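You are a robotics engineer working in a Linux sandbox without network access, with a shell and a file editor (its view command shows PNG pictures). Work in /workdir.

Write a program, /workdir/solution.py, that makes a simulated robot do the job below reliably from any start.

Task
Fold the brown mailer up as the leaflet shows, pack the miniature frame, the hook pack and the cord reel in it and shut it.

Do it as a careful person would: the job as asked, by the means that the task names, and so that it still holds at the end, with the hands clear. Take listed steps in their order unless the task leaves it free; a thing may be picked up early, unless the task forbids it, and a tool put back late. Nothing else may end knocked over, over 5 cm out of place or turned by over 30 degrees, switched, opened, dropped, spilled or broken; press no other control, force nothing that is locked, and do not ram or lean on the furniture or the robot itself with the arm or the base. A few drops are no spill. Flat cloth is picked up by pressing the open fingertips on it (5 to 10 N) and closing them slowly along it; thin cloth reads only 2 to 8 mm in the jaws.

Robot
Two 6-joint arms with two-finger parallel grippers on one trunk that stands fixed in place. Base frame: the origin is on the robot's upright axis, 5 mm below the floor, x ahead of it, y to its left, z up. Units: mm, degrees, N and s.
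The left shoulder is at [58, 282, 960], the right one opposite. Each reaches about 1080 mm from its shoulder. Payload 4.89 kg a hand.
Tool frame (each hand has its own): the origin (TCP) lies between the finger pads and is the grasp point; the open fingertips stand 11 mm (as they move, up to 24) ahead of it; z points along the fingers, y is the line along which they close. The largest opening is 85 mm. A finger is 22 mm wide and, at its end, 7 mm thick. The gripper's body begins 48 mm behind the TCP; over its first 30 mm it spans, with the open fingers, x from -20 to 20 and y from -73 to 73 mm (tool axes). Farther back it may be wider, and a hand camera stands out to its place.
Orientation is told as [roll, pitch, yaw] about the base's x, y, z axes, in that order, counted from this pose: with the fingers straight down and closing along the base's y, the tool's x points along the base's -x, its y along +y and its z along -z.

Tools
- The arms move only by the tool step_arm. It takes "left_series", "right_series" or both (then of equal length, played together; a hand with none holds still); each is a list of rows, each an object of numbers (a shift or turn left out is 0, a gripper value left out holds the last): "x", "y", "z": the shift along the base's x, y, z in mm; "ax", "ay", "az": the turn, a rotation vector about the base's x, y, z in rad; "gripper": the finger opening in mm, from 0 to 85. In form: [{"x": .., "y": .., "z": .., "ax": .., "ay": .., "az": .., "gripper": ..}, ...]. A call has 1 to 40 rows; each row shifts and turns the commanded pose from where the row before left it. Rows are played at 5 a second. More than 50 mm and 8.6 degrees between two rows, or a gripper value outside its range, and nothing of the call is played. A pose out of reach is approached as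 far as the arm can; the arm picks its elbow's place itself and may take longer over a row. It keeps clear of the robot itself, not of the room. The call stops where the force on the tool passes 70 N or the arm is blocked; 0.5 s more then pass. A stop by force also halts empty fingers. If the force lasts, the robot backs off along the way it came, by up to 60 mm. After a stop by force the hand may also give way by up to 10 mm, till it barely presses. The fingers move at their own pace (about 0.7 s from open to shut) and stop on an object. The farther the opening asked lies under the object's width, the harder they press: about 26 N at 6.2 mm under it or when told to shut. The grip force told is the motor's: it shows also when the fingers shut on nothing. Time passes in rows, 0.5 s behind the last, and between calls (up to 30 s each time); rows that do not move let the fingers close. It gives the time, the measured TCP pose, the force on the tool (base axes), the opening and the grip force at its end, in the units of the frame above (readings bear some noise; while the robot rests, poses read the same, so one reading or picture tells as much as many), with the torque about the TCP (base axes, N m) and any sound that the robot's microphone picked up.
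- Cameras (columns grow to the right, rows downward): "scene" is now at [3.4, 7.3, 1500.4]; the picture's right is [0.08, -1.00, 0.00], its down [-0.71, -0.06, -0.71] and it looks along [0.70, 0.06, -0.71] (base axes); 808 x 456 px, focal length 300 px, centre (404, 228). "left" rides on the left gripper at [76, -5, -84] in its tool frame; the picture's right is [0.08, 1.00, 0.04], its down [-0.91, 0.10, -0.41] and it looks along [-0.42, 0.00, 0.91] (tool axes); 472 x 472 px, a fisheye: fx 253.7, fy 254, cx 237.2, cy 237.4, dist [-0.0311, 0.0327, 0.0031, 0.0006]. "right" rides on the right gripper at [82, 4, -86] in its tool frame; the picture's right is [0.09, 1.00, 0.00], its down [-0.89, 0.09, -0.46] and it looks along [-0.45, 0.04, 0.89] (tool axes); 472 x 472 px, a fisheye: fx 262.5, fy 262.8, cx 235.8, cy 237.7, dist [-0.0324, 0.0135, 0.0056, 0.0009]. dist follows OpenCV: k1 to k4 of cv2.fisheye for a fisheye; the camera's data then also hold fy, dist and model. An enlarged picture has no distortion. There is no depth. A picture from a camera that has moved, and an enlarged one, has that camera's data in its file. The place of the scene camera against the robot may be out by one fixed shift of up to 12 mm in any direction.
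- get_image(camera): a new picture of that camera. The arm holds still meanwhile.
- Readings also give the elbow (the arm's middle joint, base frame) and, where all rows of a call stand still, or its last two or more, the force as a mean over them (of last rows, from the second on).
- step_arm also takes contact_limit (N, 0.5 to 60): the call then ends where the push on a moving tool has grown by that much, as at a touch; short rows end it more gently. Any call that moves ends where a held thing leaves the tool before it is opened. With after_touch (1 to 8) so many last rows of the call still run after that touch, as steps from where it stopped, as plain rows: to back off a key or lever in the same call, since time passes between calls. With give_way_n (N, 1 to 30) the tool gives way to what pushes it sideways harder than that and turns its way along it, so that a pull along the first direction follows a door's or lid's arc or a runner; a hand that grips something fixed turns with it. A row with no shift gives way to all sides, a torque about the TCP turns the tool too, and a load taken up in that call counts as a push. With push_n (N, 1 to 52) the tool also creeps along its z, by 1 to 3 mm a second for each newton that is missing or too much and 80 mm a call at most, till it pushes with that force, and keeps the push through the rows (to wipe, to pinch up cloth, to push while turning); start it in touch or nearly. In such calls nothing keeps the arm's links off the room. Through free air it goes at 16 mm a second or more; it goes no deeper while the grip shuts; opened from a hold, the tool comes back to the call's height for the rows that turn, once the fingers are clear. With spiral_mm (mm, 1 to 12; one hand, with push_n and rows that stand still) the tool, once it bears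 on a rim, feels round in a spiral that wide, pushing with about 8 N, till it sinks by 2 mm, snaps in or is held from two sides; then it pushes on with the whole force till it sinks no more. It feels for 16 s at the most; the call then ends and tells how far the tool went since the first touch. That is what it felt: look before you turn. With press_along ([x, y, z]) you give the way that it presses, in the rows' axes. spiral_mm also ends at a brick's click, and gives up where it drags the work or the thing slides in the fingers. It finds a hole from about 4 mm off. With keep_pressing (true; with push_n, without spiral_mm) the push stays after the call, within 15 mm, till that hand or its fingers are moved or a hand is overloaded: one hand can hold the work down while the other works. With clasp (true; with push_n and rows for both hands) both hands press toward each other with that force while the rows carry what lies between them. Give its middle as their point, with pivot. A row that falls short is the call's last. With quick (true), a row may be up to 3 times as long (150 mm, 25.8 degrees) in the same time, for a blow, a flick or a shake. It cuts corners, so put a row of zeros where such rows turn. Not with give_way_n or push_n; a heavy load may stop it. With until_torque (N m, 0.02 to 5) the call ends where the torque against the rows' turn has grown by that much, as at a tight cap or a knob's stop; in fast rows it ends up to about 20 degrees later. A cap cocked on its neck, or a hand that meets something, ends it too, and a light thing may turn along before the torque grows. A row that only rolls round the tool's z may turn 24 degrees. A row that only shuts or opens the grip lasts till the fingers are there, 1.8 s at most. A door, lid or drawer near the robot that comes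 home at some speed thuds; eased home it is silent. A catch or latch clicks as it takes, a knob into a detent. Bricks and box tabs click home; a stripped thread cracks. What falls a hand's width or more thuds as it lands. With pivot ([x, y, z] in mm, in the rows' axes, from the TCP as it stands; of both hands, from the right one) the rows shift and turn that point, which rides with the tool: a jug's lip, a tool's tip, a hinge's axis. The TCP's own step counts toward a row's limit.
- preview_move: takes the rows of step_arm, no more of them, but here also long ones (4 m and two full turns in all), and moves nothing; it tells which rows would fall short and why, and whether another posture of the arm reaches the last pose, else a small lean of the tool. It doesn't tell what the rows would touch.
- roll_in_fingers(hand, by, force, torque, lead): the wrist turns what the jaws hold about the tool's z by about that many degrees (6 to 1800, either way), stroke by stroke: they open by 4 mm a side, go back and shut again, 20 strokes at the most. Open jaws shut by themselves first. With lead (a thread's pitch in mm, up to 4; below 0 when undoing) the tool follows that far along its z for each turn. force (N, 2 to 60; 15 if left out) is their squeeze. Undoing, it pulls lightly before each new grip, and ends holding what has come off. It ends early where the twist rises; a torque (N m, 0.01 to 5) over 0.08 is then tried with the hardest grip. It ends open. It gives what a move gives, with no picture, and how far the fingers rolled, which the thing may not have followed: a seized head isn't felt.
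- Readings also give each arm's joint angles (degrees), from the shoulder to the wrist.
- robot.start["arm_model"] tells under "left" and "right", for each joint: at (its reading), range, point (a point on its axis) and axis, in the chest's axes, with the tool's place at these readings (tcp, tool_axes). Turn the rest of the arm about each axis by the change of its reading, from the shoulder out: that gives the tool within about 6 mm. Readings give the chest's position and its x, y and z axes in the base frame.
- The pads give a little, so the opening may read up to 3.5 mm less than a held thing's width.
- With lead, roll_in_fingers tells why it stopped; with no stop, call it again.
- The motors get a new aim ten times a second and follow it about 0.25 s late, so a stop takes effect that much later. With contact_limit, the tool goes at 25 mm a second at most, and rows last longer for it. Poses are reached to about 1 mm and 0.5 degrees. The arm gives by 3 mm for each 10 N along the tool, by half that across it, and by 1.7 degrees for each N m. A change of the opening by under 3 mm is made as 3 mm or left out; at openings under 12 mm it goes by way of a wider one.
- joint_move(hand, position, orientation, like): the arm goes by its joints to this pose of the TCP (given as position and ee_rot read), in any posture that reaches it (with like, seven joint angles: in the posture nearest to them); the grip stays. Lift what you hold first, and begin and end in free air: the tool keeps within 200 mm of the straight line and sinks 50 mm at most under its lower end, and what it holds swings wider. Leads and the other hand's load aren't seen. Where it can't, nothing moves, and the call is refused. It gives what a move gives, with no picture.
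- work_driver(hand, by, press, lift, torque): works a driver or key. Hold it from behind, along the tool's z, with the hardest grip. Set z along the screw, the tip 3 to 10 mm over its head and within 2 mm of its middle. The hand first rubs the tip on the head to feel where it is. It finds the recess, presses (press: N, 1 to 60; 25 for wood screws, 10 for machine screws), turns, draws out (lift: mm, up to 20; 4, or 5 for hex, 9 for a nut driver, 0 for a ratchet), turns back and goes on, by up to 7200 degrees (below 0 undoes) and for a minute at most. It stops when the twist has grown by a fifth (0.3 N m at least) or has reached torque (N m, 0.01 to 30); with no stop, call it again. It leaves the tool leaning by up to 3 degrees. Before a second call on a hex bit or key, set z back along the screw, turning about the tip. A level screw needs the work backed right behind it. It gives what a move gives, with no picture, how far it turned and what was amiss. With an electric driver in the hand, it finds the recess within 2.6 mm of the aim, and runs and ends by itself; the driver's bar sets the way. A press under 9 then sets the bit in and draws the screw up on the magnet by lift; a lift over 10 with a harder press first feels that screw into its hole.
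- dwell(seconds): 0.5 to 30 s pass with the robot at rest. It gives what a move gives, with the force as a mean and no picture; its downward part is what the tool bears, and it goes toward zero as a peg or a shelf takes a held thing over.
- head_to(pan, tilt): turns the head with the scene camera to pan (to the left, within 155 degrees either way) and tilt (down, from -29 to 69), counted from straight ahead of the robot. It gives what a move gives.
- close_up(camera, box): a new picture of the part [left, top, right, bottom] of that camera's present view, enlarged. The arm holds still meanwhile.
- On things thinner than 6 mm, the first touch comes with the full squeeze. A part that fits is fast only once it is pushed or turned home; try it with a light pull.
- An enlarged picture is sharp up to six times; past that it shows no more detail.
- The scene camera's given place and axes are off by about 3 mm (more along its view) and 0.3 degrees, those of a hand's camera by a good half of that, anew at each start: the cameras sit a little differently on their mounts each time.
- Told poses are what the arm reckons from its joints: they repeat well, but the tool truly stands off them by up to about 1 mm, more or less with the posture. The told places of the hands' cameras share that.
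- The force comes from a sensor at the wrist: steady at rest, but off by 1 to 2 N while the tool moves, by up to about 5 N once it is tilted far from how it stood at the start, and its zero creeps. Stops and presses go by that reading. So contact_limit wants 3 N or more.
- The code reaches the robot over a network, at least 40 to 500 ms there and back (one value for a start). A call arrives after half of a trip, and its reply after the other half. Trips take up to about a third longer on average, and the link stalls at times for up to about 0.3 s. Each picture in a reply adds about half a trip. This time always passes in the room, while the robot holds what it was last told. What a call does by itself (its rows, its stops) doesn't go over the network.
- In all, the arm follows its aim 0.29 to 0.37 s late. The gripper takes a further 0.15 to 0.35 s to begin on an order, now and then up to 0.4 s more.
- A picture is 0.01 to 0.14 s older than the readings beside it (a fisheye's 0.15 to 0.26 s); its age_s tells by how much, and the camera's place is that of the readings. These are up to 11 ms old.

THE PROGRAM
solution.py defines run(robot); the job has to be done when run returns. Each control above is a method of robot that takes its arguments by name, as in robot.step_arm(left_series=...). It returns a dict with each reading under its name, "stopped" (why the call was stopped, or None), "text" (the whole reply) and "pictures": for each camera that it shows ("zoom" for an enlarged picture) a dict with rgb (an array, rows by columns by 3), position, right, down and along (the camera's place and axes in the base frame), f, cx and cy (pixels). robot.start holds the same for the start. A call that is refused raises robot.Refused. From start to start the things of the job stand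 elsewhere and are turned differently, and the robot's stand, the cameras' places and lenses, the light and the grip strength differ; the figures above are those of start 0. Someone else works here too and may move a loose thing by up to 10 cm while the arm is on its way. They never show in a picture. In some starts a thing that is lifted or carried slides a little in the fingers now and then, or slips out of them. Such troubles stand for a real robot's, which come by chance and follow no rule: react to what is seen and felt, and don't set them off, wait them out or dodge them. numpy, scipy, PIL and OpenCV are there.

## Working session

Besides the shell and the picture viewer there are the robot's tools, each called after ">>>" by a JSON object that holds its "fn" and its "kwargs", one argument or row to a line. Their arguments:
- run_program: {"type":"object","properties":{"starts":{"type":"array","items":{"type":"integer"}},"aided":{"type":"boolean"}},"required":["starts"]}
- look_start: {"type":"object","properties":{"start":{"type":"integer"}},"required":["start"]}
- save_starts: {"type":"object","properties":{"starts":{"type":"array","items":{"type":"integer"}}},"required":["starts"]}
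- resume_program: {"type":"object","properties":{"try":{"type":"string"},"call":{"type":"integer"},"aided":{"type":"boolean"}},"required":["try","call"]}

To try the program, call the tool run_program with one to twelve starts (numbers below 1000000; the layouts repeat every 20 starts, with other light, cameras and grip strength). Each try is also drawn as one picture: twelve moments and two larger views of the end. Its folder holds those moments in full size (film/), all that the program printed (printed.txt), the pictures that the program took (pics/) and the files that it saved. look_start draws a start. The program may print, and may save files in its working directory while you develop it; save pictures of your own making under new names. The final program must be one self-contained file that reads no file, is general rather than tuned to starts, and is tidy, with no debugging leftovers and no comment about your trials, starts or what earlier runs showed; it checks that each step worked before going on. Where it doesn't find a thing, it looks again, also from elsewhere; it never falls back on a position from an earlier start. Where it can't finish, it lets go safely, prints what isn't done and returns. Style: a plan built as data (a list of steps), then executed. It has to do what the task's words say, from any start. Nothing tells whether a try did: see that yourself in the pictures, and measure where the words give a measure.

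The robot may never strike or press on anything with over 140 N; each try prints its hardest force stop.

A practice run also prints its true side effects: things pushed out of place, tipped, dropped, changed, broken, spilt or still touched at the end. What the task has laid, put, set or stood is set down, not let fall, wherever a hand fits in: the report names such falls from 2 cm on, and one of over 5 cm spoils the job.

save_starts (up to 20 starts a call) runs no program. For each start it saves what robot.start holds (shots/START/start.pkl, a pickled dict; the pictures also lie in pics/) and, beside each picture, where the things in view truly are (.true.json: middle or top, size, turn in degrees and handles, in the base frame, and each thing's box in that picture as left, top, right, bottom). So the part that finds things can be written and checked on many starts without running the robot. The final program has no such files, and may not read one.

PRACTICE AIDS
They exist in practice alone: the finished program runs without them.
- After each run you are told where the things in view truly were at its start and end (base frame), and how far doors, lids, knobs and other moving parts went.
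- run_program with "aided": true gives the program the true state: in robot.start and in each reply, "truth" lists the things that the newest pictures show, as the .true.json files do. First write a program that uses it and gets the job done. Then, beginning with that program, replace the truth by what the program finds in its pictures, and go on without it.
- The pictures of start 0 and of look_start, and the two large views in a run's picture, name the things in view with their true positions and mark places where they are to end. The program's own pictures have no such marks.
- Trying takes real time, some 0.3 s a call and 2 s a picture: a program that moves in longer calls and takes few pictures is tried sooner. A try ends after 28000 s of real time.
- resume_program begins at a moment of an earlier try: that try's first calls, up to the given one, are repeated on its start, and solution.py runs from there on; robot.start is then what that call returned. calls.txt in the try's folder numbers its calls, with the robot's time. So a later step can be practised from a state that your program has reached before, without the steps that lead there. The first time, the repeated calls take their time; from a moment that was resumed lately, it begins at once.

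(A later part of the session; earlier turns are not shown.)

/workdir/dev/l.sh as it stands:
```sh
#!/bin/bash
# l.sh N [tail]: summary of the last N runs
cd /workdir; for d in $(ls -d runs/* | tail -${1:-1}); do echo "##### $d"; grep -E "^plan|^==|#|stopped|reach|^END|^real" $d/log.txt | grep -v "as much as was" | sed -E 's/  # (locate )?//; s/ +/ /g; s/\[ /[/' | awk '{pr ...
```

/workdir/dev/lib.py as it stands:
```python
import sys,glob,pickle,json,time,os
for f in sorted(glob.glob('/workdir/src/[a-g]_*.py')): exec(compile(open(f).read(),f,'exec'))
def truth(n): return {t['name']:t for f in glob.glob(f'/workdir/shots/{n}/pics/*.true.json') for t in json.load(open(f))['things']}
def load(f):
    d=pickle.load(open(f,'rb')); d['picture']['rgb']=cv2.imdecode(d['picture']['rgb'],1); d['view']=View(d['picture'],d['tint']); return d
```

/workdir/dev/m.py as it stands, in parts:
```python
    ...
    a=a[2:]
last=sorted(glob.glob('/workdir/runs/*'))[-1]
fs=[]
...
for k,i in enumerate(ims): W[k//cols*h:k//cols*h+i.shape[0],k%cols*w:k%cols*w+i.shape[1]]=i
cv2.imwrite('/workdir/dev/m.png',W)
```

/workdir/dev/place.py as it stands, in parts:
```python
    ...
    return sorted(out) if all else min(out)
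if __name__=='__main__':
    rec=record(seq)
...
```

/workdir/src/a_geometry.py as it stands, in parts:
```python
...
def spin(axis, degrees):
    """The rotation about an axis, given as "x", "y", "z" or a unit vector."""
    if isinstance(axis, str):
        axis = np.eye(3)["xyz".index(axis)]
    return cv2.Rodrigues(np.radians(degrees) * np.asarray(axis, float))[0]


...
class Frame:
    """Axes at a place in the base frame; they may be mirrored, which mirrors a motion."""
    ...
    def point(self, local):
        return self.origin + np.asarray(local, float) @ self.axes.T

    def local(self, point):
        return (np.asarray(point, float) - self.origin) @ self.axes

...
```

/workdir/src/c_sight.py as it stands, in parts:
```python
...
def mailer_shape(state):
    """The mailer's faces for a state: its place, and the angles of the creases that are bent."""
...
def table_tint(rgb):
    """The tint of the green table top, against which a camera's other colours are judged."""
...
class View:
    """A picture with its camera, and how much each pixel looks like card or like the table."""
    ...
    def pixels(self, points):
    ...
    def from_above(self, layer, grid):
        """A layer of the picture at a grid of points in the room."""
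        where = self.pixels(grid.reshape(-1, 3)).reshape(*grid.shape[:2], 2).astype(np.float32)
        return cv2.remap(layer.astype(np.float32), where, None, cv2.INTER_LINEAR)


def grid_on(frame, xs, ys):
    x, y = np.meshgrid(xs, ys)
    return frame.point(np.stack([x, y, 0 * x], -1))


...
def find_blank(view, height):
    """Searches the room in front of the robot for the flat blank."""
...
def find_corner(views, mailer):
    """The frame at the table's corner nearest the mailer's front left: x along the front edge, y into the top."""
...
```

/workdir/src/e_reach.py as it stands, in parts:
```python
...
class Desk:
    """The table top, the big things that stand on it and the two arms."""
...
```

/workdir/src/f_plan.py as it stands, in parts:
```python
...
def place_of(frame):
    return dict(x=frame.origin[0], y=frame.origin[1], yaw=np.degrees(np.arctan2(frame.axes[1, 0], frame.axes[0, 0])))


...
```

>>> {"fn": "run_program", "kwargs": {
  "starts": [2,0,10],
  "aided": true
}}

```text
start 2: the program ran to its end; ended at 479 s after 216 calls; force stops 0; side effects: keepsake door was changed; picture: runs/037_start2/film.png
truly, at the start (base frame, mm): brown mailer middle [530.0, 49.0, 751.0], turned -65.0 degrees; miniature frame middle [613.0, 271.0, 757.0], turned -90.0 degrees; brown mailer inside top [534.0, 51.0, 752.0], turned -65.0 degrees; hook pack middle [934.0, -1.0, 758.0], turned -151.0 degrees; cord reel middle [673.0, -167.0, 758.0], turned 129.0 degrees; light switch rocker middle [902.0, 379.0, 1202.0], turned to 7.0 degrees (shut -7.0, open 7.0); brown mailer right inner wall middle [605.0, -109.0, 751.0], turned to 0.0 degrees (shut 90.0, open 0.0); brown mailer right wall top middle [592.0, -82.0, 751.0], turned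 to 0.0 degrees (shut 90.0, open 0.0); mailer leaflet middle [852.0, 287.0, 882.0], turned -43.0 degrees; brown mailer right outer wall middle [579.0, -55.0, 751.0], turned to -0.0 degrees (shut 90.0, open 0.0); brown mailer right back ear middle [651.0, -16.0, 751.0], turned to 0.0 degrees (shut 90.0, open 0.0); brown mailer right front ear middle [503.0, -85.0, 751.0], turned to -0.0 degrees (shut 90.0, open 0.0); brown mailer left lid wing middle [639.0, 206.0, 751.0], turned to 0.0 degrees (shut 90.0, open 0.0); brown mailer right lid wing middle [721.0, 32.0, 751.0], turned to 0.0 degrees (shut 90.0, open 0.0); brown mailer left back ear middle [557.0, 183.0, 751.0], turned to 0.0 degrees (shut 90.0, open 0.0); door lever middle [626.0, 685.0, 1030.0], turned to -0.0 degrees (shut 0.0, open 40.0)
truly, at the end (base frame, mm): brown mailer middle [505.0, 80.0, 751.0], turned -83.0 degrees; miniature frame middle [506.0, 123.0, 760.0], turned 4.0 degrees; brown mailer inside top [509.0, 81.0, 752.0], turned -83.0 degrees; hook pack middle [936.0, 10.0, 758.0], turned -163.0 degrees; cord reel middle [673.0, -167.0, 758.0], turned 129.0 degrees; brown mailer left wall top middle [494.0, 165.0, 804.0], turned to 89.7 degrees (shut 90.0, open 0.0); brown mailer right wall top middle [516.0, -4.0, 804.0], turned to 90.8 degrees (shut 90.0, open 0.0); brown mailer right lid wing middle [593.0, -5.0, 857.0], turned to 0.0 degrees (shut 90.0, open 0.0); brown mailer left lid wing middle [567.0, 186.0, 857.0], turned to 1.4 degrees (shut 90.0, open 0.0); brown mailer left front ear middle [462.0, 161.0, 776.0], turned to 89.5 degrees (shut 90.0, open 0.0); brown mailer right front ear middle [484.0, -8.0, 776.0], turned to 89.5 degrees (shut 90.0, open 0.0); brown mailer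 left outer wall middle [493.0, 168.0, 778.0], turned to 89.5 degrees (shut 90.0, open 0.0); brown mailer left inner wall middle [494.0, 161.0, 778.0], turned to 89.5 degrees (shut 90.0, open 0.0); brown mailer right outer wall middle [516.0, -7.0, 778.0], turned to 89.5 degrees (shut 90.0, open 0.0); brown mailer right inner wall middle [515.0, 0.0, 778.0], turned to 88.4 degrees (shut 90.0, open 0.0); brown mailer left back ear middle [525.0, 169.0, 776.0], turned to 89.5 degrees (shut 90.0, open 0.0)
truly, parts that move: light switch rocker turns from -7 (shut) to 7 (open) degrees: 7 at the start, 7 to 7 on the way, 7 at the end; brown mailer right inner wall turns from 90 (shut) to 0 (open) degrees: 0 at the start, 0 to 108.3 on the way, 88.4 at the end; brown mailer right wall top turns from 90 (shut) to 0 (open) degrees: 0 at the start, -0.1 to 98.3 on the way, 90.8 at the end; brown mailer right outer wall turns from 90 (shut) to 0 (open) degrees: -0 at the start, -0 to 90.5 on the way, 89.5 at the end; brown mailer right back ear turns from 90 (shut) to 0 (open) degrees: 0 at the start, -69.5 to 160.2 on the way, 89.5 at the end; brown mailer right front ear turns from 90 (shut) to 0 (open) degrees: -0 at the start, -0 to 167.4 on the way, 89.5 at the end; brown mailer left lid wing turns from 90 (shut) to 0 (open) degrees: 0 at the start, 0 to 1.4 on the way, 1.4 at the end; brown mailer right lid wing turns from 90 (shut) to 0 (open) degrees: 0 at the start, 0 to 0 on the way, 0 at the end
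Trying to pack the hook pack: the fingers met something on their way round the hook pack
FAILED pack the hook pack

start 0: the program ran to its end; ended at 459 s after 186 calls; force stops 0; side effects: none; picture: runs/037_start0/film.png
truly, at the start (base frame, mm): brown mailer middle [646.0, -76.0, 747.0], turned -53.0 degrees; miniature frame middle [610.0, 229.0, 753.0], turned 172.0 degrees; brown mailer inside top [650.0, -74.0, 748.0], turned -53.0 degrees; hook pack middle [958.0, -2.0, 754.0], turned 97.0 degrees; cord reel middle [869.0, 109.0, 755.0], turned -75.0 degrees; mailer leaflet middle [866.0, 290.0, 878.0], turned -39.0 degrees; brown mailer left lid wing middle [720.0, 101.0, 747.0], turned to 0.0 degrees (shut 90.0, open 0.0); brown mailer left back ear middle [645.0, 60.0, 747.0], turned to 0.0 degrees (shut 90.0, open 0.0); brown mailer left inner wall middle [541.0, 62.0, 747.0], turned to 0.0 degrees (shut 90.0, open 0.0); brown mailer front wall middle [581.0, -126.0, 747.0], turned to 0.0 degrees (shut 90.0, open 0.0); brown mailer right front ear middle [648.0, -213.0, 747.0], turned to -0.0 degrees (shut 90.0, open 0.0); brown mailer left wall top middle [559.0, 39.0, 747.0], turned to 0.0 degrees (shut 90.0, open 0.0); brown mailer left outer wall middle [577.0, 15.0, 747.0], turned to -0.0 degrees (shut 90.0, open 0.0); light switch rocker middle [911.0, 385.0, 1198.0], turned to 7.0 degrees (shut -7.0, open 7.0); brown mailer left front ear middle [515.0, -38.0, 747.0], turned to -0.0 degrees (shut 90.0, open 0.0); brown mailer right outer wall middle [716.0, -168.0, 747.0], turned to -0.0 degrees (shut 90.0, open 0.0)
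truly, at the end (base frame, mm): brown mailer middle [561.0, 8.0, 747.0], turned -68.0 degrees; miniature frame middle [610.0, 229.0, 753.0], turned 172.0 degrees; brown mailer inside top [565.0, 9.0, 748.0], turned -68.0 degrees; hook pack middle [958.0, -2.0, 754.0], turned 97.0 degrees; cord reel middle [869.0, 109.0, 755.0], turned -75.0 degrees; brown mailer right inner wall middle [599.0, -85.0, 803.0], turned to 53.1 degrees (shut 90.0, open 0.0); brown mailer right wall top middle [607.0, -108.0, 788.0], turned to 54.2 degrees (shut 90.0, open 0.0); brown mailer left wall top middle [530.0, 87.0, 800.0], turned to 90.9 degrees (shut 90.0, open 0.0); brown mailer left lid wing middle [593.0, 124.0, 854.0], turned to 1.4 degrees (shut 90.0, open 0.0); brown mailer right lid wing middle [664.0, -55.0, 854.0], turned to 0.0 degrees (shut 90.0, open 0.0); brown mailer left front ear middle [500.0, 75.0, 772.0], turned to 89.5 degrees (shut 90.0, open 0.0); brown mailer right front ear middle [563.0, -83.0, 772.0], turned to 88.8 degrees (shut 90.0, open 0.0); brown mailer left outer wall middle [529.0, 90.0, 773.0], turned to 89.5 degrees (shut 90.0, open 0.0); brown mailer right outer wall middle [601.0, -91.0, 766.0], turned to 46.4 degrees (shut 90.0, open 0.0); brown mailer left inner wall middle [531.0, 83.0, 773.0], turned to 88.4 degrees (shut 90.0, open 0.0); brown mailer left back ear middle [560.0, 99.0, 773.0], turned to 89.5 degrees (shut 90.0, open 0.0)
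truly, parts that move: brown mailer left lid wing turns from 90 (shut) to 0 (open) degrees: 0 at the start, 0 to 1.5 on the way, 1.4 at the end; brown mailer left back ear turns from 90 (shut) to 0 (open) degrees: 0 at the start, -64.2 to 162 on the way, 89.5 at the end; brown mailer left inner wall turns from 90 (shut) to 0 (open) degrees: 0 at the start, 0 to 100.9 on the way, 88.4 at the end; brown mailer front wall turns from 90 (shut) to 0 (open) degrees: 0 at the start, 0 to 137 on the way, 89.5 at the end; brown mailer right front ear turns from 90 (shut) to 0 (open) degrees: -0 at the start, -4.9 to 165.4 on the way, 88.8 at the end; brown mailer left wall top turns from 90 (shut) to 0 (open) degrees: 0 at the start, 0 to 98.9 on the way, 90.9 at the end; brown mailer left outer wall turns from 90 (shut) to 0 (open) degrees: -0 at the start, -0 to 90.6 on the way, 89.5 at the end; light switch rocker turns from -7 (shut) to 7 (open) degrees: 7 at the start, 7 to 7 on the way, 7 at the end
Trying to lock the right inner wall: stopped in row 1 (right hand): the held thing left the tool; the commanded pose is now the measured one
FAILED lock the right inner wall

start 10: the program ran to its end; ended at 72 s after 37 calls; force stops 1, the hardest at 122 N; side effects: none; picture: runs/037_start10/film.png
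truly, at the start (base frame, mm): brown mailer middle [492.0, 68.0, 733.0], turned -128.0 degrees; miniature frame middle [732.0, 197.0, 741.0], turned -119.0 degrees; brown mailer inside top [495.0, 65.0, 735.0], turned -128.0 degrees; hook pack middle [731.0, -125.0, 741.0], turned 54.0 degrees; cord reel middle [650.0, -210.0, 741.0], turned 144.0 degrees; box frame door middle [667.0, -408.0, 914.0], turned to 105.0 degrees (shut 0.0, open 105.0); brown mailer right lid wing middle [565.0, -110.0, 733.0], turned to 0.0 degrees (shut 90.0, open 0.0); brown mailer left inner wall middle [598.0, 206.0, 733.0], turned to 0.0 degrees (shut 90.0, open 0.0); brown mailer left wall top middle [580.0, 182.0, 733.0], turned to 0.0 degrees (shut 90.0, open 0.0); brown mailer left outer wall middle [562.0, 159.0, 733.0], turned to -0.0 degrees (shut 90.0, open 0.0); box frame middle [503.0, -342.0, 758.0], turned -112.0 degrees; brown mailer left front ear middle [494.0, 204.0, 733.0], turned to -0.0 degrees (shut 90.0, open 0.0); brown mailer tuck flap middle [684.0, -80.0, 733.0], turned to -0.0 degrees (shut 90.0, open 0.0); brown mailer left back ear middle [624.0, 105.0, 733.0], turned to 0.0 degrees (shut 90.0, open 0.0); left brass clasp middle [380.0, -228.0, 774.0], turned to 80.0 degrees (shut 0.0, open 80.0); brown mailer lid middle [623.0, -33.0, 733.0], turned to -0.0 degrees (shut 90.0, open 0.0)
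truly, at the end (base frame, mm): brown mailer middle [487.0, 130.0, 734.0], turned -87.0 degrees; miniature frame middle [732.0, 197.0, 741.0], turned -119.0 degrees; brown mailer inside top [491.0, 130.0, 735.0], turned -87.0 degrees; hook pack middle [731.0, -125.0, 741.0], turned 54.0 degrees; cord reel middle [650.0, -210.0, 741.0], turned 144.0 degrees; brown mailer left back ear middle [562.0, 244.0, 734.0], turned to -0.0 degrees (shut 90.0, open 0.0); brown mailer left outer wall middle [480.0, 245.0, 734.0], turned to 0.1 degrees (shut 90.0, open 0.0); brown mailer left wall top middle [478.0, 274.0, 734.0], turned to -0.0 degrees (shut 90.0, open 0.0); brown mailer left lid wing middle [644.0, 235.0, 749.0], turned to 0.5 degrees (shut 90.0, open 0.0); brown mailer left inner wall middle [477.0, 304.0, 734.0], turned to -0.0 degrees (shut 90.0, open 0.0); brown mailer back wall middle [570.0, 134.0, 734.0], turned to -0.1 degrees (shut 90.0, open 0.0); brown mailer right front ear middle [411.0, 16.0, 734.0], turned to 1.2 degrees (shut 90.0, open 0.0); brown mailer lid middle [649.0, 139.0, 749.0], turned to 16.0 degrees (shut 90.0, open 0.0); brown mailer left front ear middle [399.0, 235.0, 734.0], turned to 0.3 degrees (shut 90.0, open 0.0); left brass clasp middle [380.0, -228.0, 774.0], turned to 80.0 degrees (shut 0.0, open 80.0); brown mailer right wall top middle [495.0, -15.0, 734.0], turned to 0.0 degrees (shut 90.0, open 0.0)
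truly, parts that move: box frame door turns from 0 (shut) to 105 (open) degrees: 105 at the start, 105 to 105 on the way, 105 at the end; brown mailer right lid wing turns from 90 (shut) to 0 (open) degrees: 0 at the start, 0 to 0 on the way, 0 at the end; brown mailer left inner wall turns from 90 (shut) to 0 (open) degrees: 0 at the start, 0 to 0 on the way, -0 at the end; brown mailer left wall top turns from 90 (shut) to 0 (open) degrees: 0 at the start, 0 to 0 on the way, -0 at the end; brown mailer left outer wall turns from 90 (shut) to 0 (open) degrees: -0 at the start, -0 to 2 on the way, 0.1 at the end; brown mailer left front ear turns from 90 (shut) to 0 (open) degrees: -0 at the start, -0 to 0.3 on the way, 0.3 at the end; brown mailer tuck flap turns from 90 (shut) to 0 (open) degrees: -0 at the start, -0 to 4.1 on the way, 4 at the end; brown mailer left back ear turns from 90 (shut) to 0 (open) degrees: 0 at the start, 0 to 0 on the way, -0 at the end
Trying to lift the back wall: stopped in row 11 (right hand): the force on the tool passed its limit at 122 N (the readings are from after the stop) (hand on the other arm); the commanded pose is now the measured one
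FAILED lift the back wall
```

```bash
cd /workdir && dev/l.sh 3
```

```text
##### runs/037_start0
 | spot miniature frame [-2. -5.] (608, 224) | spot hook pack [-7. -4.] (951, -6) | spot cord reel [2. -5.] (871, 104) | survey err [2. 0.1 -0.4] 0.4 
plan 2 [('left', [294.0, 48.0], -53), ('right', [300.0, 72.0], -53), ('right', [190.0, 127.0], -69)] left
== lift the back wall left call 10 t 16 | err [2.3 -0.3 -0.4] 1.1 lid 0/999 | err [0.5 -0.2 -0.4] 0.1 lid 22/22 back 53/52
== set the back wall upright left call 47 t 100 | err [0.7 -0.4 -0.4] 0.2 lid -8/-14 back 88/89
== fold the front wall up right call 56 t 129 | err [2.8 -4.3 -0.4] 0.6 lid -18/-14 | corrected | err [1.1 -0.2 -0.4] 0.2 front 76/78 lid -18/-14
== fold the right front ear in right call 72 t 170 | err [-1.2 -1.5 -0.4] 0.1 lid -22/-14 | corrected | err [1. -0.8 -0.4] 0.4 right front ear 98/97 lid -23/-14 | corrected
== fold the right back ear in right call 88 t 209 | err [0.2 -1.6 -0.4] 0.4 lid -28/-14 right back ear 158/96 | corrected
== fold the left front ear in left call 95 t 230 | err [0.7 1. -0.4] -0.1 lid -18/-14 | err [1.5 1.7 -0.4] -0.1 lid -20/-14 left front ear 94/96 | corrected
== fold the left back ear in left call 112 t 270 | err [0.6 0.7 -0.4] 0.1 lid -21/-14 left back ear 94/95 | corrected
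== square the back wall left call 119 t 292 | err [1. 1.1 -0.4] 0.1 lid -7/-12 back 90/90
== fold the left outer wall up left call 124 t 303 | err [4.2 2.5 -0.4] 0.2 left outer 47/48 lid -14/-12 | corrected
== lock the left inner wall left call 136 t 332 | err [1.1 2.8 -0.4] 0.0 left outer 90/90 lid -11/-12
== fold the right outer wall up right call 149 t 368 | err [0. 0.1 -0.4] 0.9 lid -16/-13 | err [-3.3 -0.1 -0.4] 0.4 lid -20/-13 right outer 48/49 | corrected
== lock the right inner wall right call 171 t 416
[179] seat_tabs R(85 1 60|0 0 1|0) oR=38 tR=60 iR=61 ['stopped in row 1 (right hand): the held thing left the tool; the commanded pose is now the measured one']
real 742
END {'F': 90, 'B': 88, 'lid': -13, 'tuck': -6, 'eLF': 90, 'eRF': 89, 'eLB': 90, 'eRB': 89, 'oL': 90, 'oR': 46, 'tL': 91, 'tR': 54, 'iL': 88, 'iR': 53, 'wL': 1, 'wR': 0} [([-187.0, 128.0, 8.0], 0), ([158.0, 364.0, 9.0], 0), ([22.0, 323.0, 10.0], 0)]

Trying to lock the right inner wall: stopped in row 1 (right hand): the held thing left the tool; the commanded pose is now the measured one
FAILED lock the right inner wall
##### runs/037_start10
 | spot miniature frame [3. -2.] (735, 195) | spot hook pack [-1. 0.] (730, -125) | spot cord reel [5. -2.] (655, -212) | survey err [1.5 0.5 -0.5] 0.6 
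plan 2 [('left', [231.0, 45.0], -127), ('left', [303.0, 56.0], -127), ('right', [223.0, 111.0], -120)] right
== lift the back wall left call 10 t 15 | err [1.8 1.1 -0.5] 0.6 lid 2/-0
[31] raise_back L(-10 186 150|1 -1 -1|85) F=13 B=11 lid=10 tuck=4 oL=2 oR=2 mailer(0 -1 14 y0 t13) ['the left upper arm leant on something, up to 86 N', 'stopped in row 11 (right hand): the force on the tool passed its limit at 122 N (the readings are from aft
[33] withdraw L(-9 186 145|1 1 1|85) ['left hand out of reach, approached as far as the arm can: row 1 (row 1: the arm would meet the other arm; short by 17.0 mm and 0.0 degrees)', 'the left upper arm leant on something, up to 17 N']
real 84
END {'F': 0, 'B': 0, 'lid': 16, 'tuck': 4, 'eLF': 0, 'eRF': 1, 'eLB': 0, 'eRB': 0, 'oL': 0, 'oR': 0, 'tL': 0, 'tR': 0, 'iL': 0, 'iR': 0, 'wL': 0, 'wR': 0} [([-54.0, 248.0, 9.0], 0), ([267.0, 230.0, 9.0], 0), ([348.0, 145.0, 9.0], 0)]

Trying to lift the back wall: stopped in row 11 (right hand): the force on the tool passed its limit at 122 N (the readings are from after the stop) (hand on the other arm); the commanded pose is now the measured one
FAILED lift the back wall
##### runs/037_start2
 | spot miniature frame [7. 10.] (620, 281) | spot hook pack [9. 4.] (943, 3) | spot cord reel [15. 3.] (688, -164) | survey err [0.3 0.7 -0.1] 1.0 
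plan 1 [('left', [142.0, 53.0], -64), ('right', [103.0, 63.0], -64), ('right', [143.0, 143.0], -83)] left
== lift the back wall left call 10 t 15 | err [0.4 -1.2 -0.1] 0.4 lid 2/999 | err [-0. -2.1 -0.1] 1.0 lid 0/4 back 57/54
== set the back wall upright left call 43 t 86 | err [-0.5 -1.8 -0.1] 1.0 lid -16/-19 back 88/89
== fold the front wall up right call 52 t 113 | err [1. -2.3 -0.1] 0.5 lid -25/-20 | err [-0.6 -2.7 -0.1] 0.5 lid -32/-20 front 76/76 | corrected
== fold the right front ear in right call 68 t 151 | err [-2.8 -0.3 -0.1] 0.4 lid -33/-22 | corrected | err [-2.3 0.2 -0.1] 0.4 lid -34/-22 right front ear 142/98 | corrected
== fold the right back ear in right call 84 t 187 | err [-0.5 0.4 -0.1] 0.4 lid -30/-22 right back ear 142/94 | corrected
== fold the left front ear in left call 91 t 207 | err [1.2 1.7 -0.1] 0.4 lid -29/-22 | corrected | err [1.9 0.9 -0.1] 0.7 lid -35/-22 left front ear 104/96 | corrected
== fold the left back ear in left call 108 t 245 | err [1.2 1.2 -0.1] 0.7 lid -34/-22 left back ear 94/95 | corrected
== square the back wall left call 115 t 264 | err [0.4 1.3 -0.1] 0.7 lid -13/-18 back 90/90
== fold the left outer wall up left call 120 t 273 | err [-0.4 2.5 -0.1] -0.3 lid -15/-18 left outer 48/47
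== lock the left inner wall left call 132 t 298 | err [1. 1.8 -0.1] 0.9 lid -21/-18 left outer 77/90 | corrected
== fold the right outer wall up right call 145 t 332 | err [-0.8 1.5 -0.1] 0.6 lid -22/-19 | err [-0. 1.9 -0.1] 0.2 lid -22/-19 right outer 48/47
== lock the right inner wall right call 167 t 375 | err [-1.1 1.5 -0.1] -0.3 lid -20/-19 right outer 100/90 | corrected
== pack the miniature frame None call 180 t 410 | Grasp(hand='left', turn=0, lean=8) | err [-1. -1.5 -0.1] 1.2  | spot miniature frame [-0. 5.] (613, 276) | fit miniature frame [-2.7 0.9] 1 70.25 53.75 [72.0, 53.0, 16.0] | spot miniature frame [-3. 0.] (503, 1
== pack the hook pack None call 203 t 456 | Grasp(hand='right', turn=180, lean=30) | err [-1.7 0.8 -0.1] 1.1  | spot hook pack [-4. -3.] (930, -4) | fit hook pack [-1.3 1.9] 1 44.5 33.0 [47.0, 34.0, 17.0]
[211] withdraw L(-313 -87 322|1 0 0|85) pack(122 419 9 y-80 t0) ['stopped in row 4 (right hand): the held thing left the tool; the commanded pose is now the measured one']
real 756
END {'F': 90, 'B': 89, 'lid': -19, 'tuck': -4, 'eLF': 90, 'eRF': 90, 'eLB': 90, 'eRB': 90, 'oL': 90, 'oR': 90, 'tL': 90, 'tR': 91, 'iL': 90, 'iR': 88, 'wL': 1, 'wR': 0} [([-43.0, 6.0, 11.0], 0), ([122.0, 419.0, 9.0], 0), ([266.0, 137.0, 9.0], 0)]

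Trying to pack the hook pack: the fingers met something on their way round the hook pack
FAILED pack the hook pack
```

```bash
cd /workdir
sed -n '/lock the left inner/,/fold the right outer/p;/lock the right inner/,$p' runs/037_start0/log.txt | grep -E "roll|seat" | cut -c1-150; sed -n '/pack the min/,$p' runs/037_start2/log.txt | grep "^\[" | cut -c1-130 | head -24
cat > dev/ov.py <<'E'
from lib import *
MINE=lambda k:k[13:].replace(' wall','').replace(' flap','').replace('lid wing','wing')
def tstate(d):
    T=d['truth']; m=T['brown mailer']; return dict(x=m['centre'][0],y=m['centre'][1],z=d['mailer']['z'],yaw=m['yaw'],**{MINE(k):v['now'] for k,v in T.items() if k.startswith('brown mailer ') and 'now' in v})
if __name__=='__main__':
    out=[]
    for f in sys.argv[1:]:
        d=load(glob.glob('/workdir/runs/'+f+'*.pkl')[0]); v=d['view']; F=mailer_shape(tstate(d)); P=v.pixels(np.vstack(F)); c=(P.clip(0,471).min(0)+P.clip(0,471).max(0))/2; k=620/(np.ptp(P.clip(0,471),axis=0).max()+20)
        M=np.array([[k,0,310-k*c[0]],[0,k,310-k*c[1]]]); a=cv2.warpAffine((255*(v.rgb[:,:,::-1]/255.)**.75).astype('u1'),M,(620,620)); b=cv2.warpAffine((np.dstack([v.lit*(1-v.card-v.table).clip(0,1),v.table,v.card])*200).astype('u1'),M,(620,620))
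        for q in F[1::2]: cv2.polylines(b,[np.int32((v.pixels(q)@M[:,:2].T+M[:,2])*16)],1,(255,255,255),1,cv2.LINE_AA,4)
        out.append(np.vstack([a,b]))
    cv2.imwrite('/workdir/dev/m.png',np.hstack(out))
E
ls runs/037_start0 | grep ^v | tr '\n' ' ' | sed 's/.pkl//g'; cd dev; python3 ov.py 037_start0/v135 037_start0/v136 037_start0/v064
```

```text
[137] roll_side L(-170 -1 63|0 0 -1|0) 
[138] roll_side L(-80 -1 24|2 0 6|23) eLF=93 eLB=92 oL=90 tL=99 iL=58 
[139] roll_side L(-81 -1 24|13 -2 10|20) eLF=89 eLB=89 tL=95 iL=66 
[140] seat_tabs L(-84 -1 26|10 -1 -8|18) tL=86 iL=78 mailer(-3 1 2 y1 t1) 
[141] seat_tabs L(-86 0 27|-2 1 11|21) eLF=94 eLB=94 tL=79 iL=87 
[142] seat_tabs L(-87 -1 22|0 1 0|34) eLF=90 eLB=90 iL=101 
[143] seat_tabs L(-88 -1 67|0 0 0|0) 
[144] seat_tabs L(-87 -1 59|0 0 0|0) 
[145] seat_tabs L(-85 -1 55|-2 -4 26|0) tL=92 iL=88 ['heard: click, click']
[172] roll_side R(168 1 63|-1 -1 0|0) 
[173] roll_side R(80 1 26|3 -1 8|21) eRF=90 eRB=90 oR=89 tR=98 iR=59 
[174] roll_side R(81 2 26|-10 -2 15|19) tR=94 iR=67 
[175] seat_tabs R(82 1 26|-8 1 -7|18) tR=92 iR=70 
[176] seat_tabs R(84 1 28|2 -4 14|22) eRF=94 eRB=94 tR=85 iR=77 
[177] seat_tabs R(84 1 23|-2 1 0|34) eRF=89 eRB=89 tR=73 iR=83 
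[178] seat_tabs R(85 1 69|1 0 0|1) oR=42 tR=55 iR=53 
[179] seat_tabs R(85 1 60|0 0 1|0) oR=38 tR=60 iR=61 ['stopped in row 1 (right hand): the held thing left the tool; the commanded pose is now the meas
[181] release L(-28 -58 6|-2 -4 15|3) mailer(0 -1 2 y0 t0) 
[182] release L(-28 -58 8|0 0 0|40) 
[183] lift_off L(-28 -58 108|0 0 0|40) 
[184] release L(-172 -58 170|1 0 0|40) 
[185] gather L(-172 -58 170|1 0 0|40) R(439 -187 319|0 0 0|0) 
[188] approach L(-198 140 94|0 0 0|85) 
[190] pack L(-184 132 38|1 0 1|76) 
[191] pack L(-180 132 6|1 1 1|76) 
[192] pack L(-180 132 7|1 0 0|53) 
[193] pack L(-7 3 60|1 0 1|53) frame(-7 6 62 y91 t0) 
[194] pack L(-7 3 34|0 0 1|53) frame(-7 6 36 y91 t0) 
[195] pack L(-8 3 10|0 0 1|53) frame(-7 6 12 y91 t0) 
[196] pack L(-8 3 8|0 0 1|60) 
[197] pack L(-8 3 34|0 0 0|60) 
[198] push_aside L(33 3 37|0 0 0|0) 
[199] push_aside L(0 2 10|0 0 1|0) frame(-43 6 11 y87 t0) 
[200] pack L(-7 -15 128|0 0 1|0) 
[201] pack L(-7 -14 128|1 0 0|85) 
[203] pack L(-170 -65 171|1 0 0|85) 
[204] gather L(-313 -87 322|1 0 0|85) R(171 -57 169|1 0 -1|0) 
[207] approach R(140 382 87|1 0 -1|85) 
[209] pack R(146 407 50|7 4 19|58) 
[210] pack R(139 408 41|-1 0 1|56) pack(125 418 9 y-78 t0) ["stopped in row 1 (right hand): the force on the tool changed by as mu
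[211] withdraw L(-313 -87 322|1 0 0|85) pack(122 419 9 y-80 t0) ['stopped in row 4 (right hand): the held thing left the tool; the
v002_scene v003_zoom v005_left v006_right v015_left v016_right v046_left v047_right v055_left v056_right v064_left v065_right v071_left v072_right v080_left v081_right v087_left v088_right v094_left v095_right v104_left v105_right v111_left v112_right v118_left v119_right v123_left v124_right v135_left v136_right v148_left v149_right v158_left v159_right v170_left v171_right 
```

View /workdir/dev/m.png

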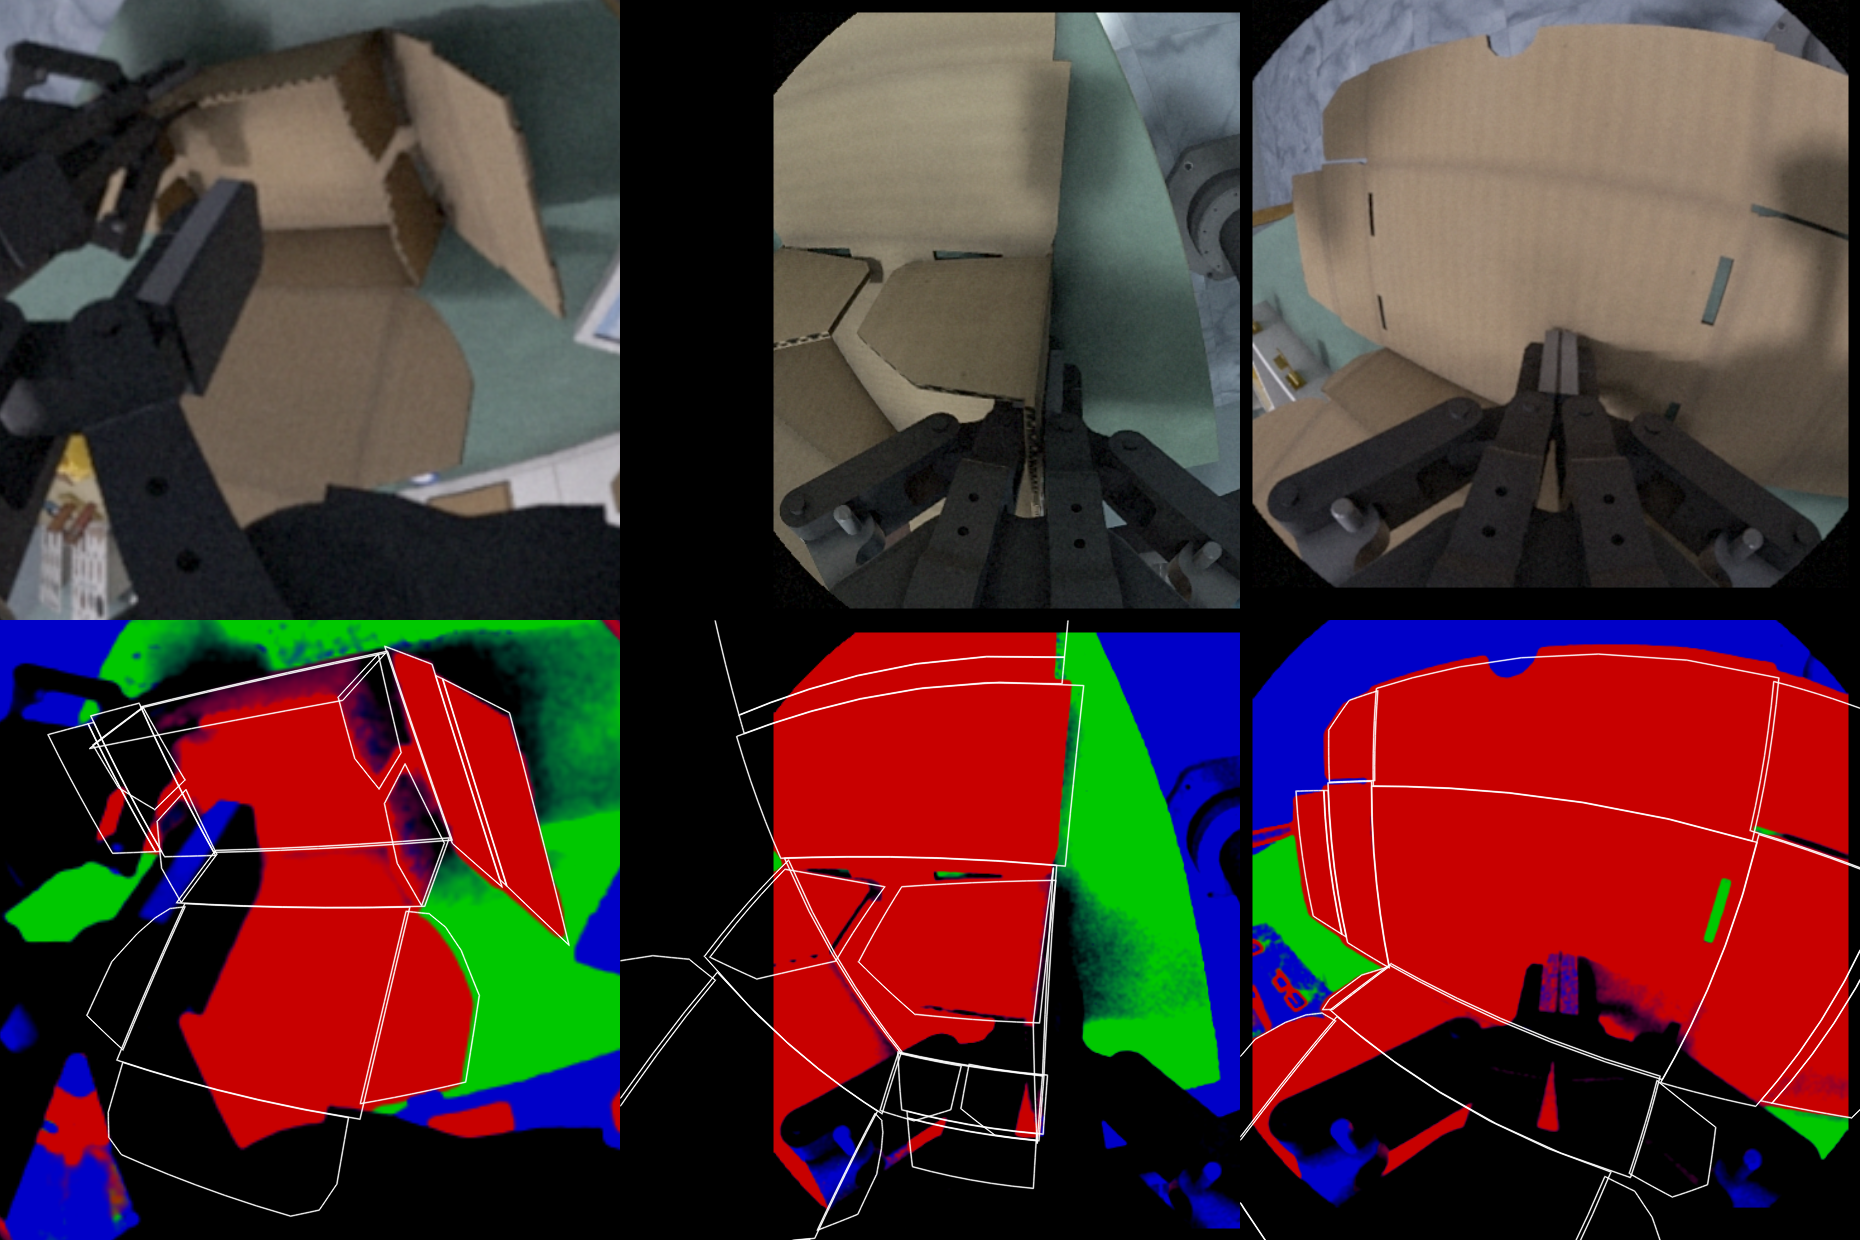

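```bash
cd /workdir
cd dev; cat > t_obs.py <<'E'
from lib import *
tiles=[]
for n in range(20):
    T=truth(n); m=T['brown mailer']; S=pickle.load(open(f'/workdir/shots/{n}/start.pkl','rb')); v=View(S['pictures']['scene'],table_tint(S['pictures']['scene']['rgb']))
    z=m['foot_top_z'][0]; s,_=find_blank(v,z); D=Desk(S,v,find_corner([v],s))
    marks=np.arange(-300,1000,5.); g=grid_on(D.corner,marks,marks); im=v.from_above(v.rgb[:,:,::-1],g).astype('u1'); im[abs(D.gaps)<6]=(0,0,255); tiles.append(cv2.resize(im[50:230,50:][::-1],None,fx=1.5,fy=1.5))
    for q in(n,n+20):
        t={k:w for k,w in truth(q).items() if 'box frame' in k}
        if t: print(q,[(k[4:],D.corner.local(w['centre']).round().tolist(),w.get('size'),w.get('now'),'yaw' in w and round(w['yaw']-place_of(D.corner)['yaw'])) for k,w in t.items()]); break
cv2.imwrite('m.png',np.vstack([np.hstack(tiles[i:i+5]) for i in range(0,20,5)]))
E
python3 t_obs.py
```

```text
23 [('frame door', [524.0, 265.0, 182.0], None, 105.0, False)]
4 [('frame door', [535.0, 368.0, 183.0], None, 105.0, False), ('frame', [677.0, 261.0, 27.0], [235.0, 267.0, 53.0], None, 53)]
6 [('frame', [719.0, 240.0, 28.0], [242.0, 276.0, 55.0], None, 27), ('frame door', [635.0, 404.0, 189.0], None, 105.0, False)]
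7 [('frame', [636.0, 173.0, 27.0], [242.0, 275.0, 55.0], None, -1)]
10 [('frame door', [695.0, 353.0, 182.0], None, 105.0, False), ('frame', [661.0, 179.0, 26.0], [234.0, 266.0, 53.0], None, -11)]
32 [('frame', [606.0, 186.0, 25.0], [224.0, 255.0, 51.0], None, 25)]
13 [('frame', [680.0, 225.0, 28.0], [248.0, 283.0, 56.0], None, -39), ('frame door', [799.0, 371.0, 194.0], None, 105.0, False)]
14 [('frame door', [620.0, 317.0, 175.0], None, 105.0, False), ('frame', [647.0, 150.0, 26.0], [223.0, 254.0, 50.0], None, 9)]
16 [('frame door', [785.0, 373.0, 194.0], None, 105.0, False), ('frame', [720.0, 197.0, 28.0], [249.0, 283.0, 56.0], None, -20)]
37 [('frame', [719.0, 160.0, 26.0], [230.0, 262.0, 52.0], None, 1), ('frame door', [715.0, 334.0, 179.0], None, 105.0, False)]
38 [('frame', [644.0, 175.0, 27.0], [239.0, 272.0, 54.0], None, -3), ('frame door', [654.0, 356.0, 186.0], None, 105.0, False)]
```

View /workdir/dev/m.png

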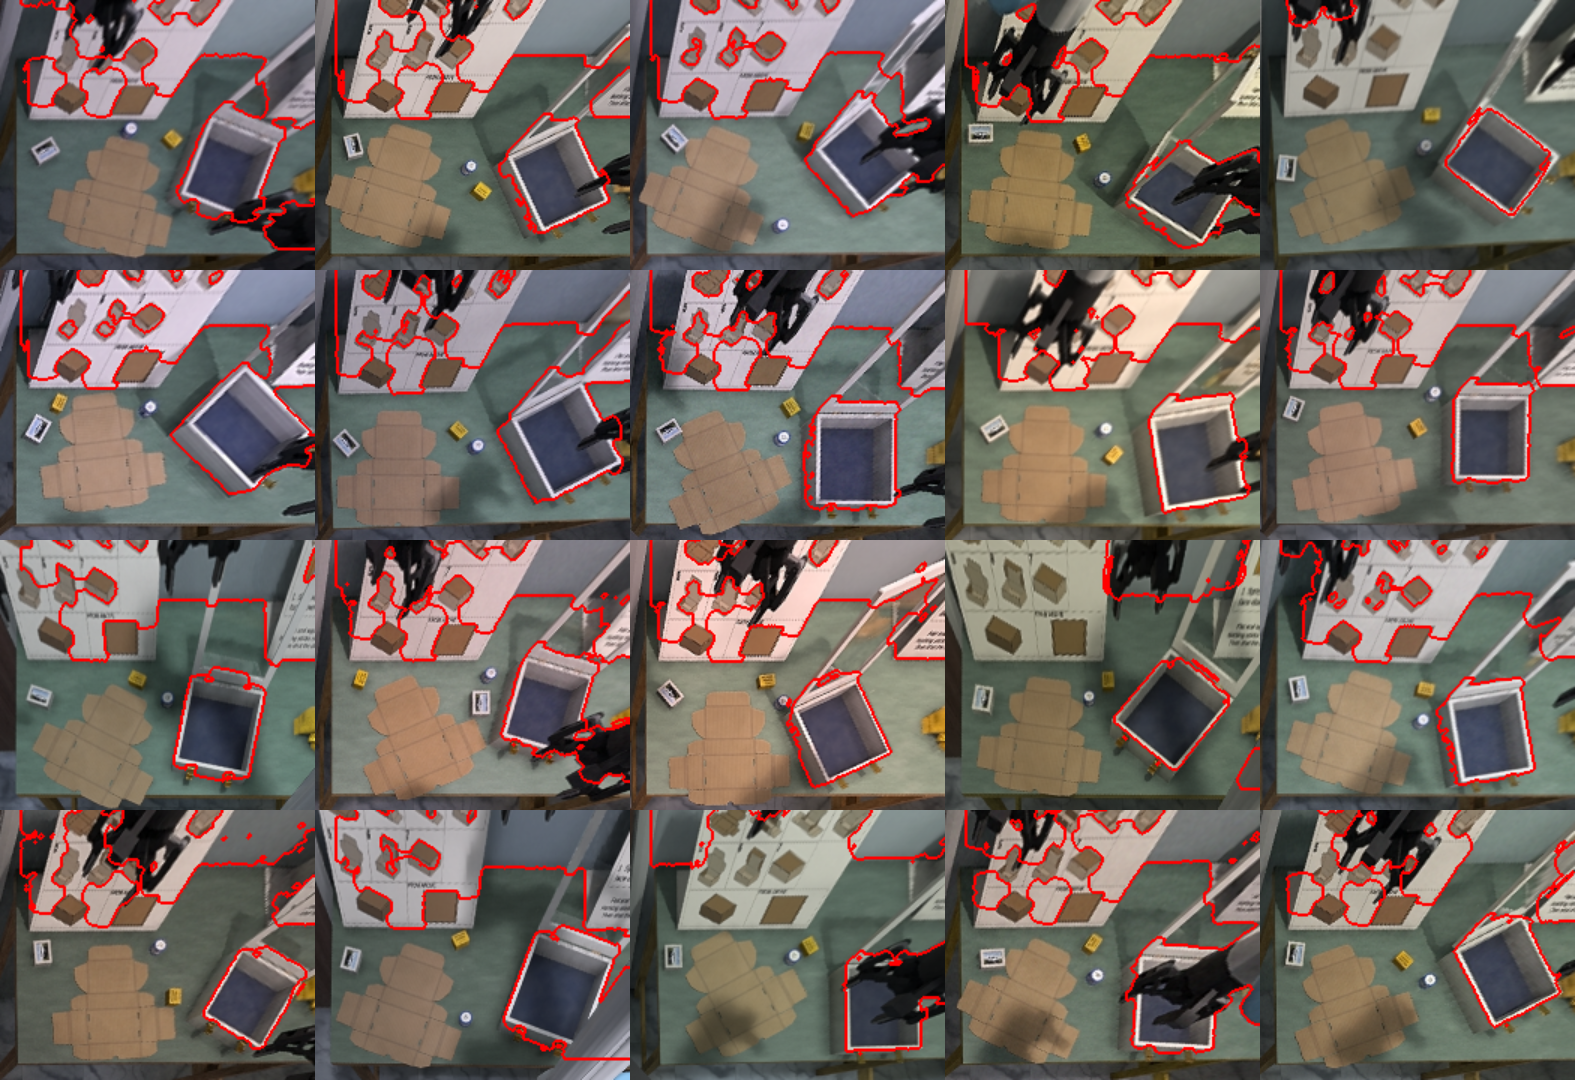

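```bash
cd /workdir/dev; cat > t_col.py <<'E'
from lib import *
for n in range(40):
    T=truth(n); m=T['brown mailer']; S=pickle.load(open(f'/workdir/shots/{n}/start.pkl','rb')); z=m['foot_top_z'][0]; M=Frame((*m['centre'][:2],z),spin('z',m['yaw'])); l=T['mailer leaflet']; Lf=Frame((*l['centre'][:2],z),spin('z',l['yaw']))
    p=S['pictures']['scene']; g=table_tint(p['rgb']); v=View(p,g)
    def med(G,top=False):
        a=np.stack([v.from_above(q,G).ravel() for q in(v.red,v.yellow,v.bright)],1)
        return np.median(a[a[:,2]>=np.median(a[:,2])],0)
    tb=med(grid_on(Lf,np.arange(-200,300,8),np.arange(-140,-108,8))); G=grid_on(Frame(Lf.point((0,-95,0)),Lf.axes@spin('x',65)),np.arange(-190,190,8),np.arange(10,120,8)); w=med(G); c=med(grid_on(M,np.arange(-80,80,8),np.arange(-80,200,8)))
    print(n,g.round(2),'tab',tb[:2].round(2),int(tb[2]),'white',(w-tb)[:2].round(2),(w[2]/tb[2]).round(2),'card',(c-tb)[:2].round(2),(c[2]/tb[2]).round(2)) if n in(0,1,2,3,4,10,13,17,21,27,30) or (w-tb)[0]/2-(w-tb)[1]<.14 or w[2]/tb[2]<1.35 else 0
E
python3 t_col.py; cd ..; python3 - <<'E'
import sys; sys.path.insert(0,'dev')
from lib import *
fs=sorted(glob.glob('runs/037_start2/v*.pkl')); ims=[load(f)['view'].rgb[:,:,::-1] for f in [fs[2],fs[3],fs[-5],fs[-4],fs[-1]]]
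z=load(fs[1])['view'].rgb[:,:,::-1]; print(z.shape); ims.append(cv2.resize(z,(472,472)))
cv2.imwrite('dev/m.png',np.vstack([np.hstack(ims[:3]),np.hstack(ims[3:])]))
E
```

```text
0 [-0.16 -0.  ] tab [0.01 0.01] 98 white [ 0.21 -0.07] 1.9 card [0.34 0.17] 1.47
1 [-0.14  0.1 ] tab [0.17 0.07] 132 white [ 0.03 -0.15] 1.52 card [0.17 0.08] 1.19
2 [-0.12  0.04] tab [0.16 0.06] 155 white [ 0.01 -0.16] 1.21 card [0.14 0.08] 1.06
(456, 808, 3)Traceback (most recent call last):
  File "/workdir/dev/t_col.py", line 3, in <module>
    T=truth(n); m=T['brown mailer']; S=pickle.load(open(f'/workdir/shots/{n}/start.pkl','rb')); z=m['foot_top_z'][0]; M=Frame((*m['centre'][:2],z),spin('z',m['yaw'])); l=T['mailer leaflet']; Lf=Frame((*l['centre'][:2],z),spin('z',l['yaw']))
                                                                                                                                                                          ~^^^^^^^^^^^^^^^^^^
KeyError: 'mailer leaflet'
```

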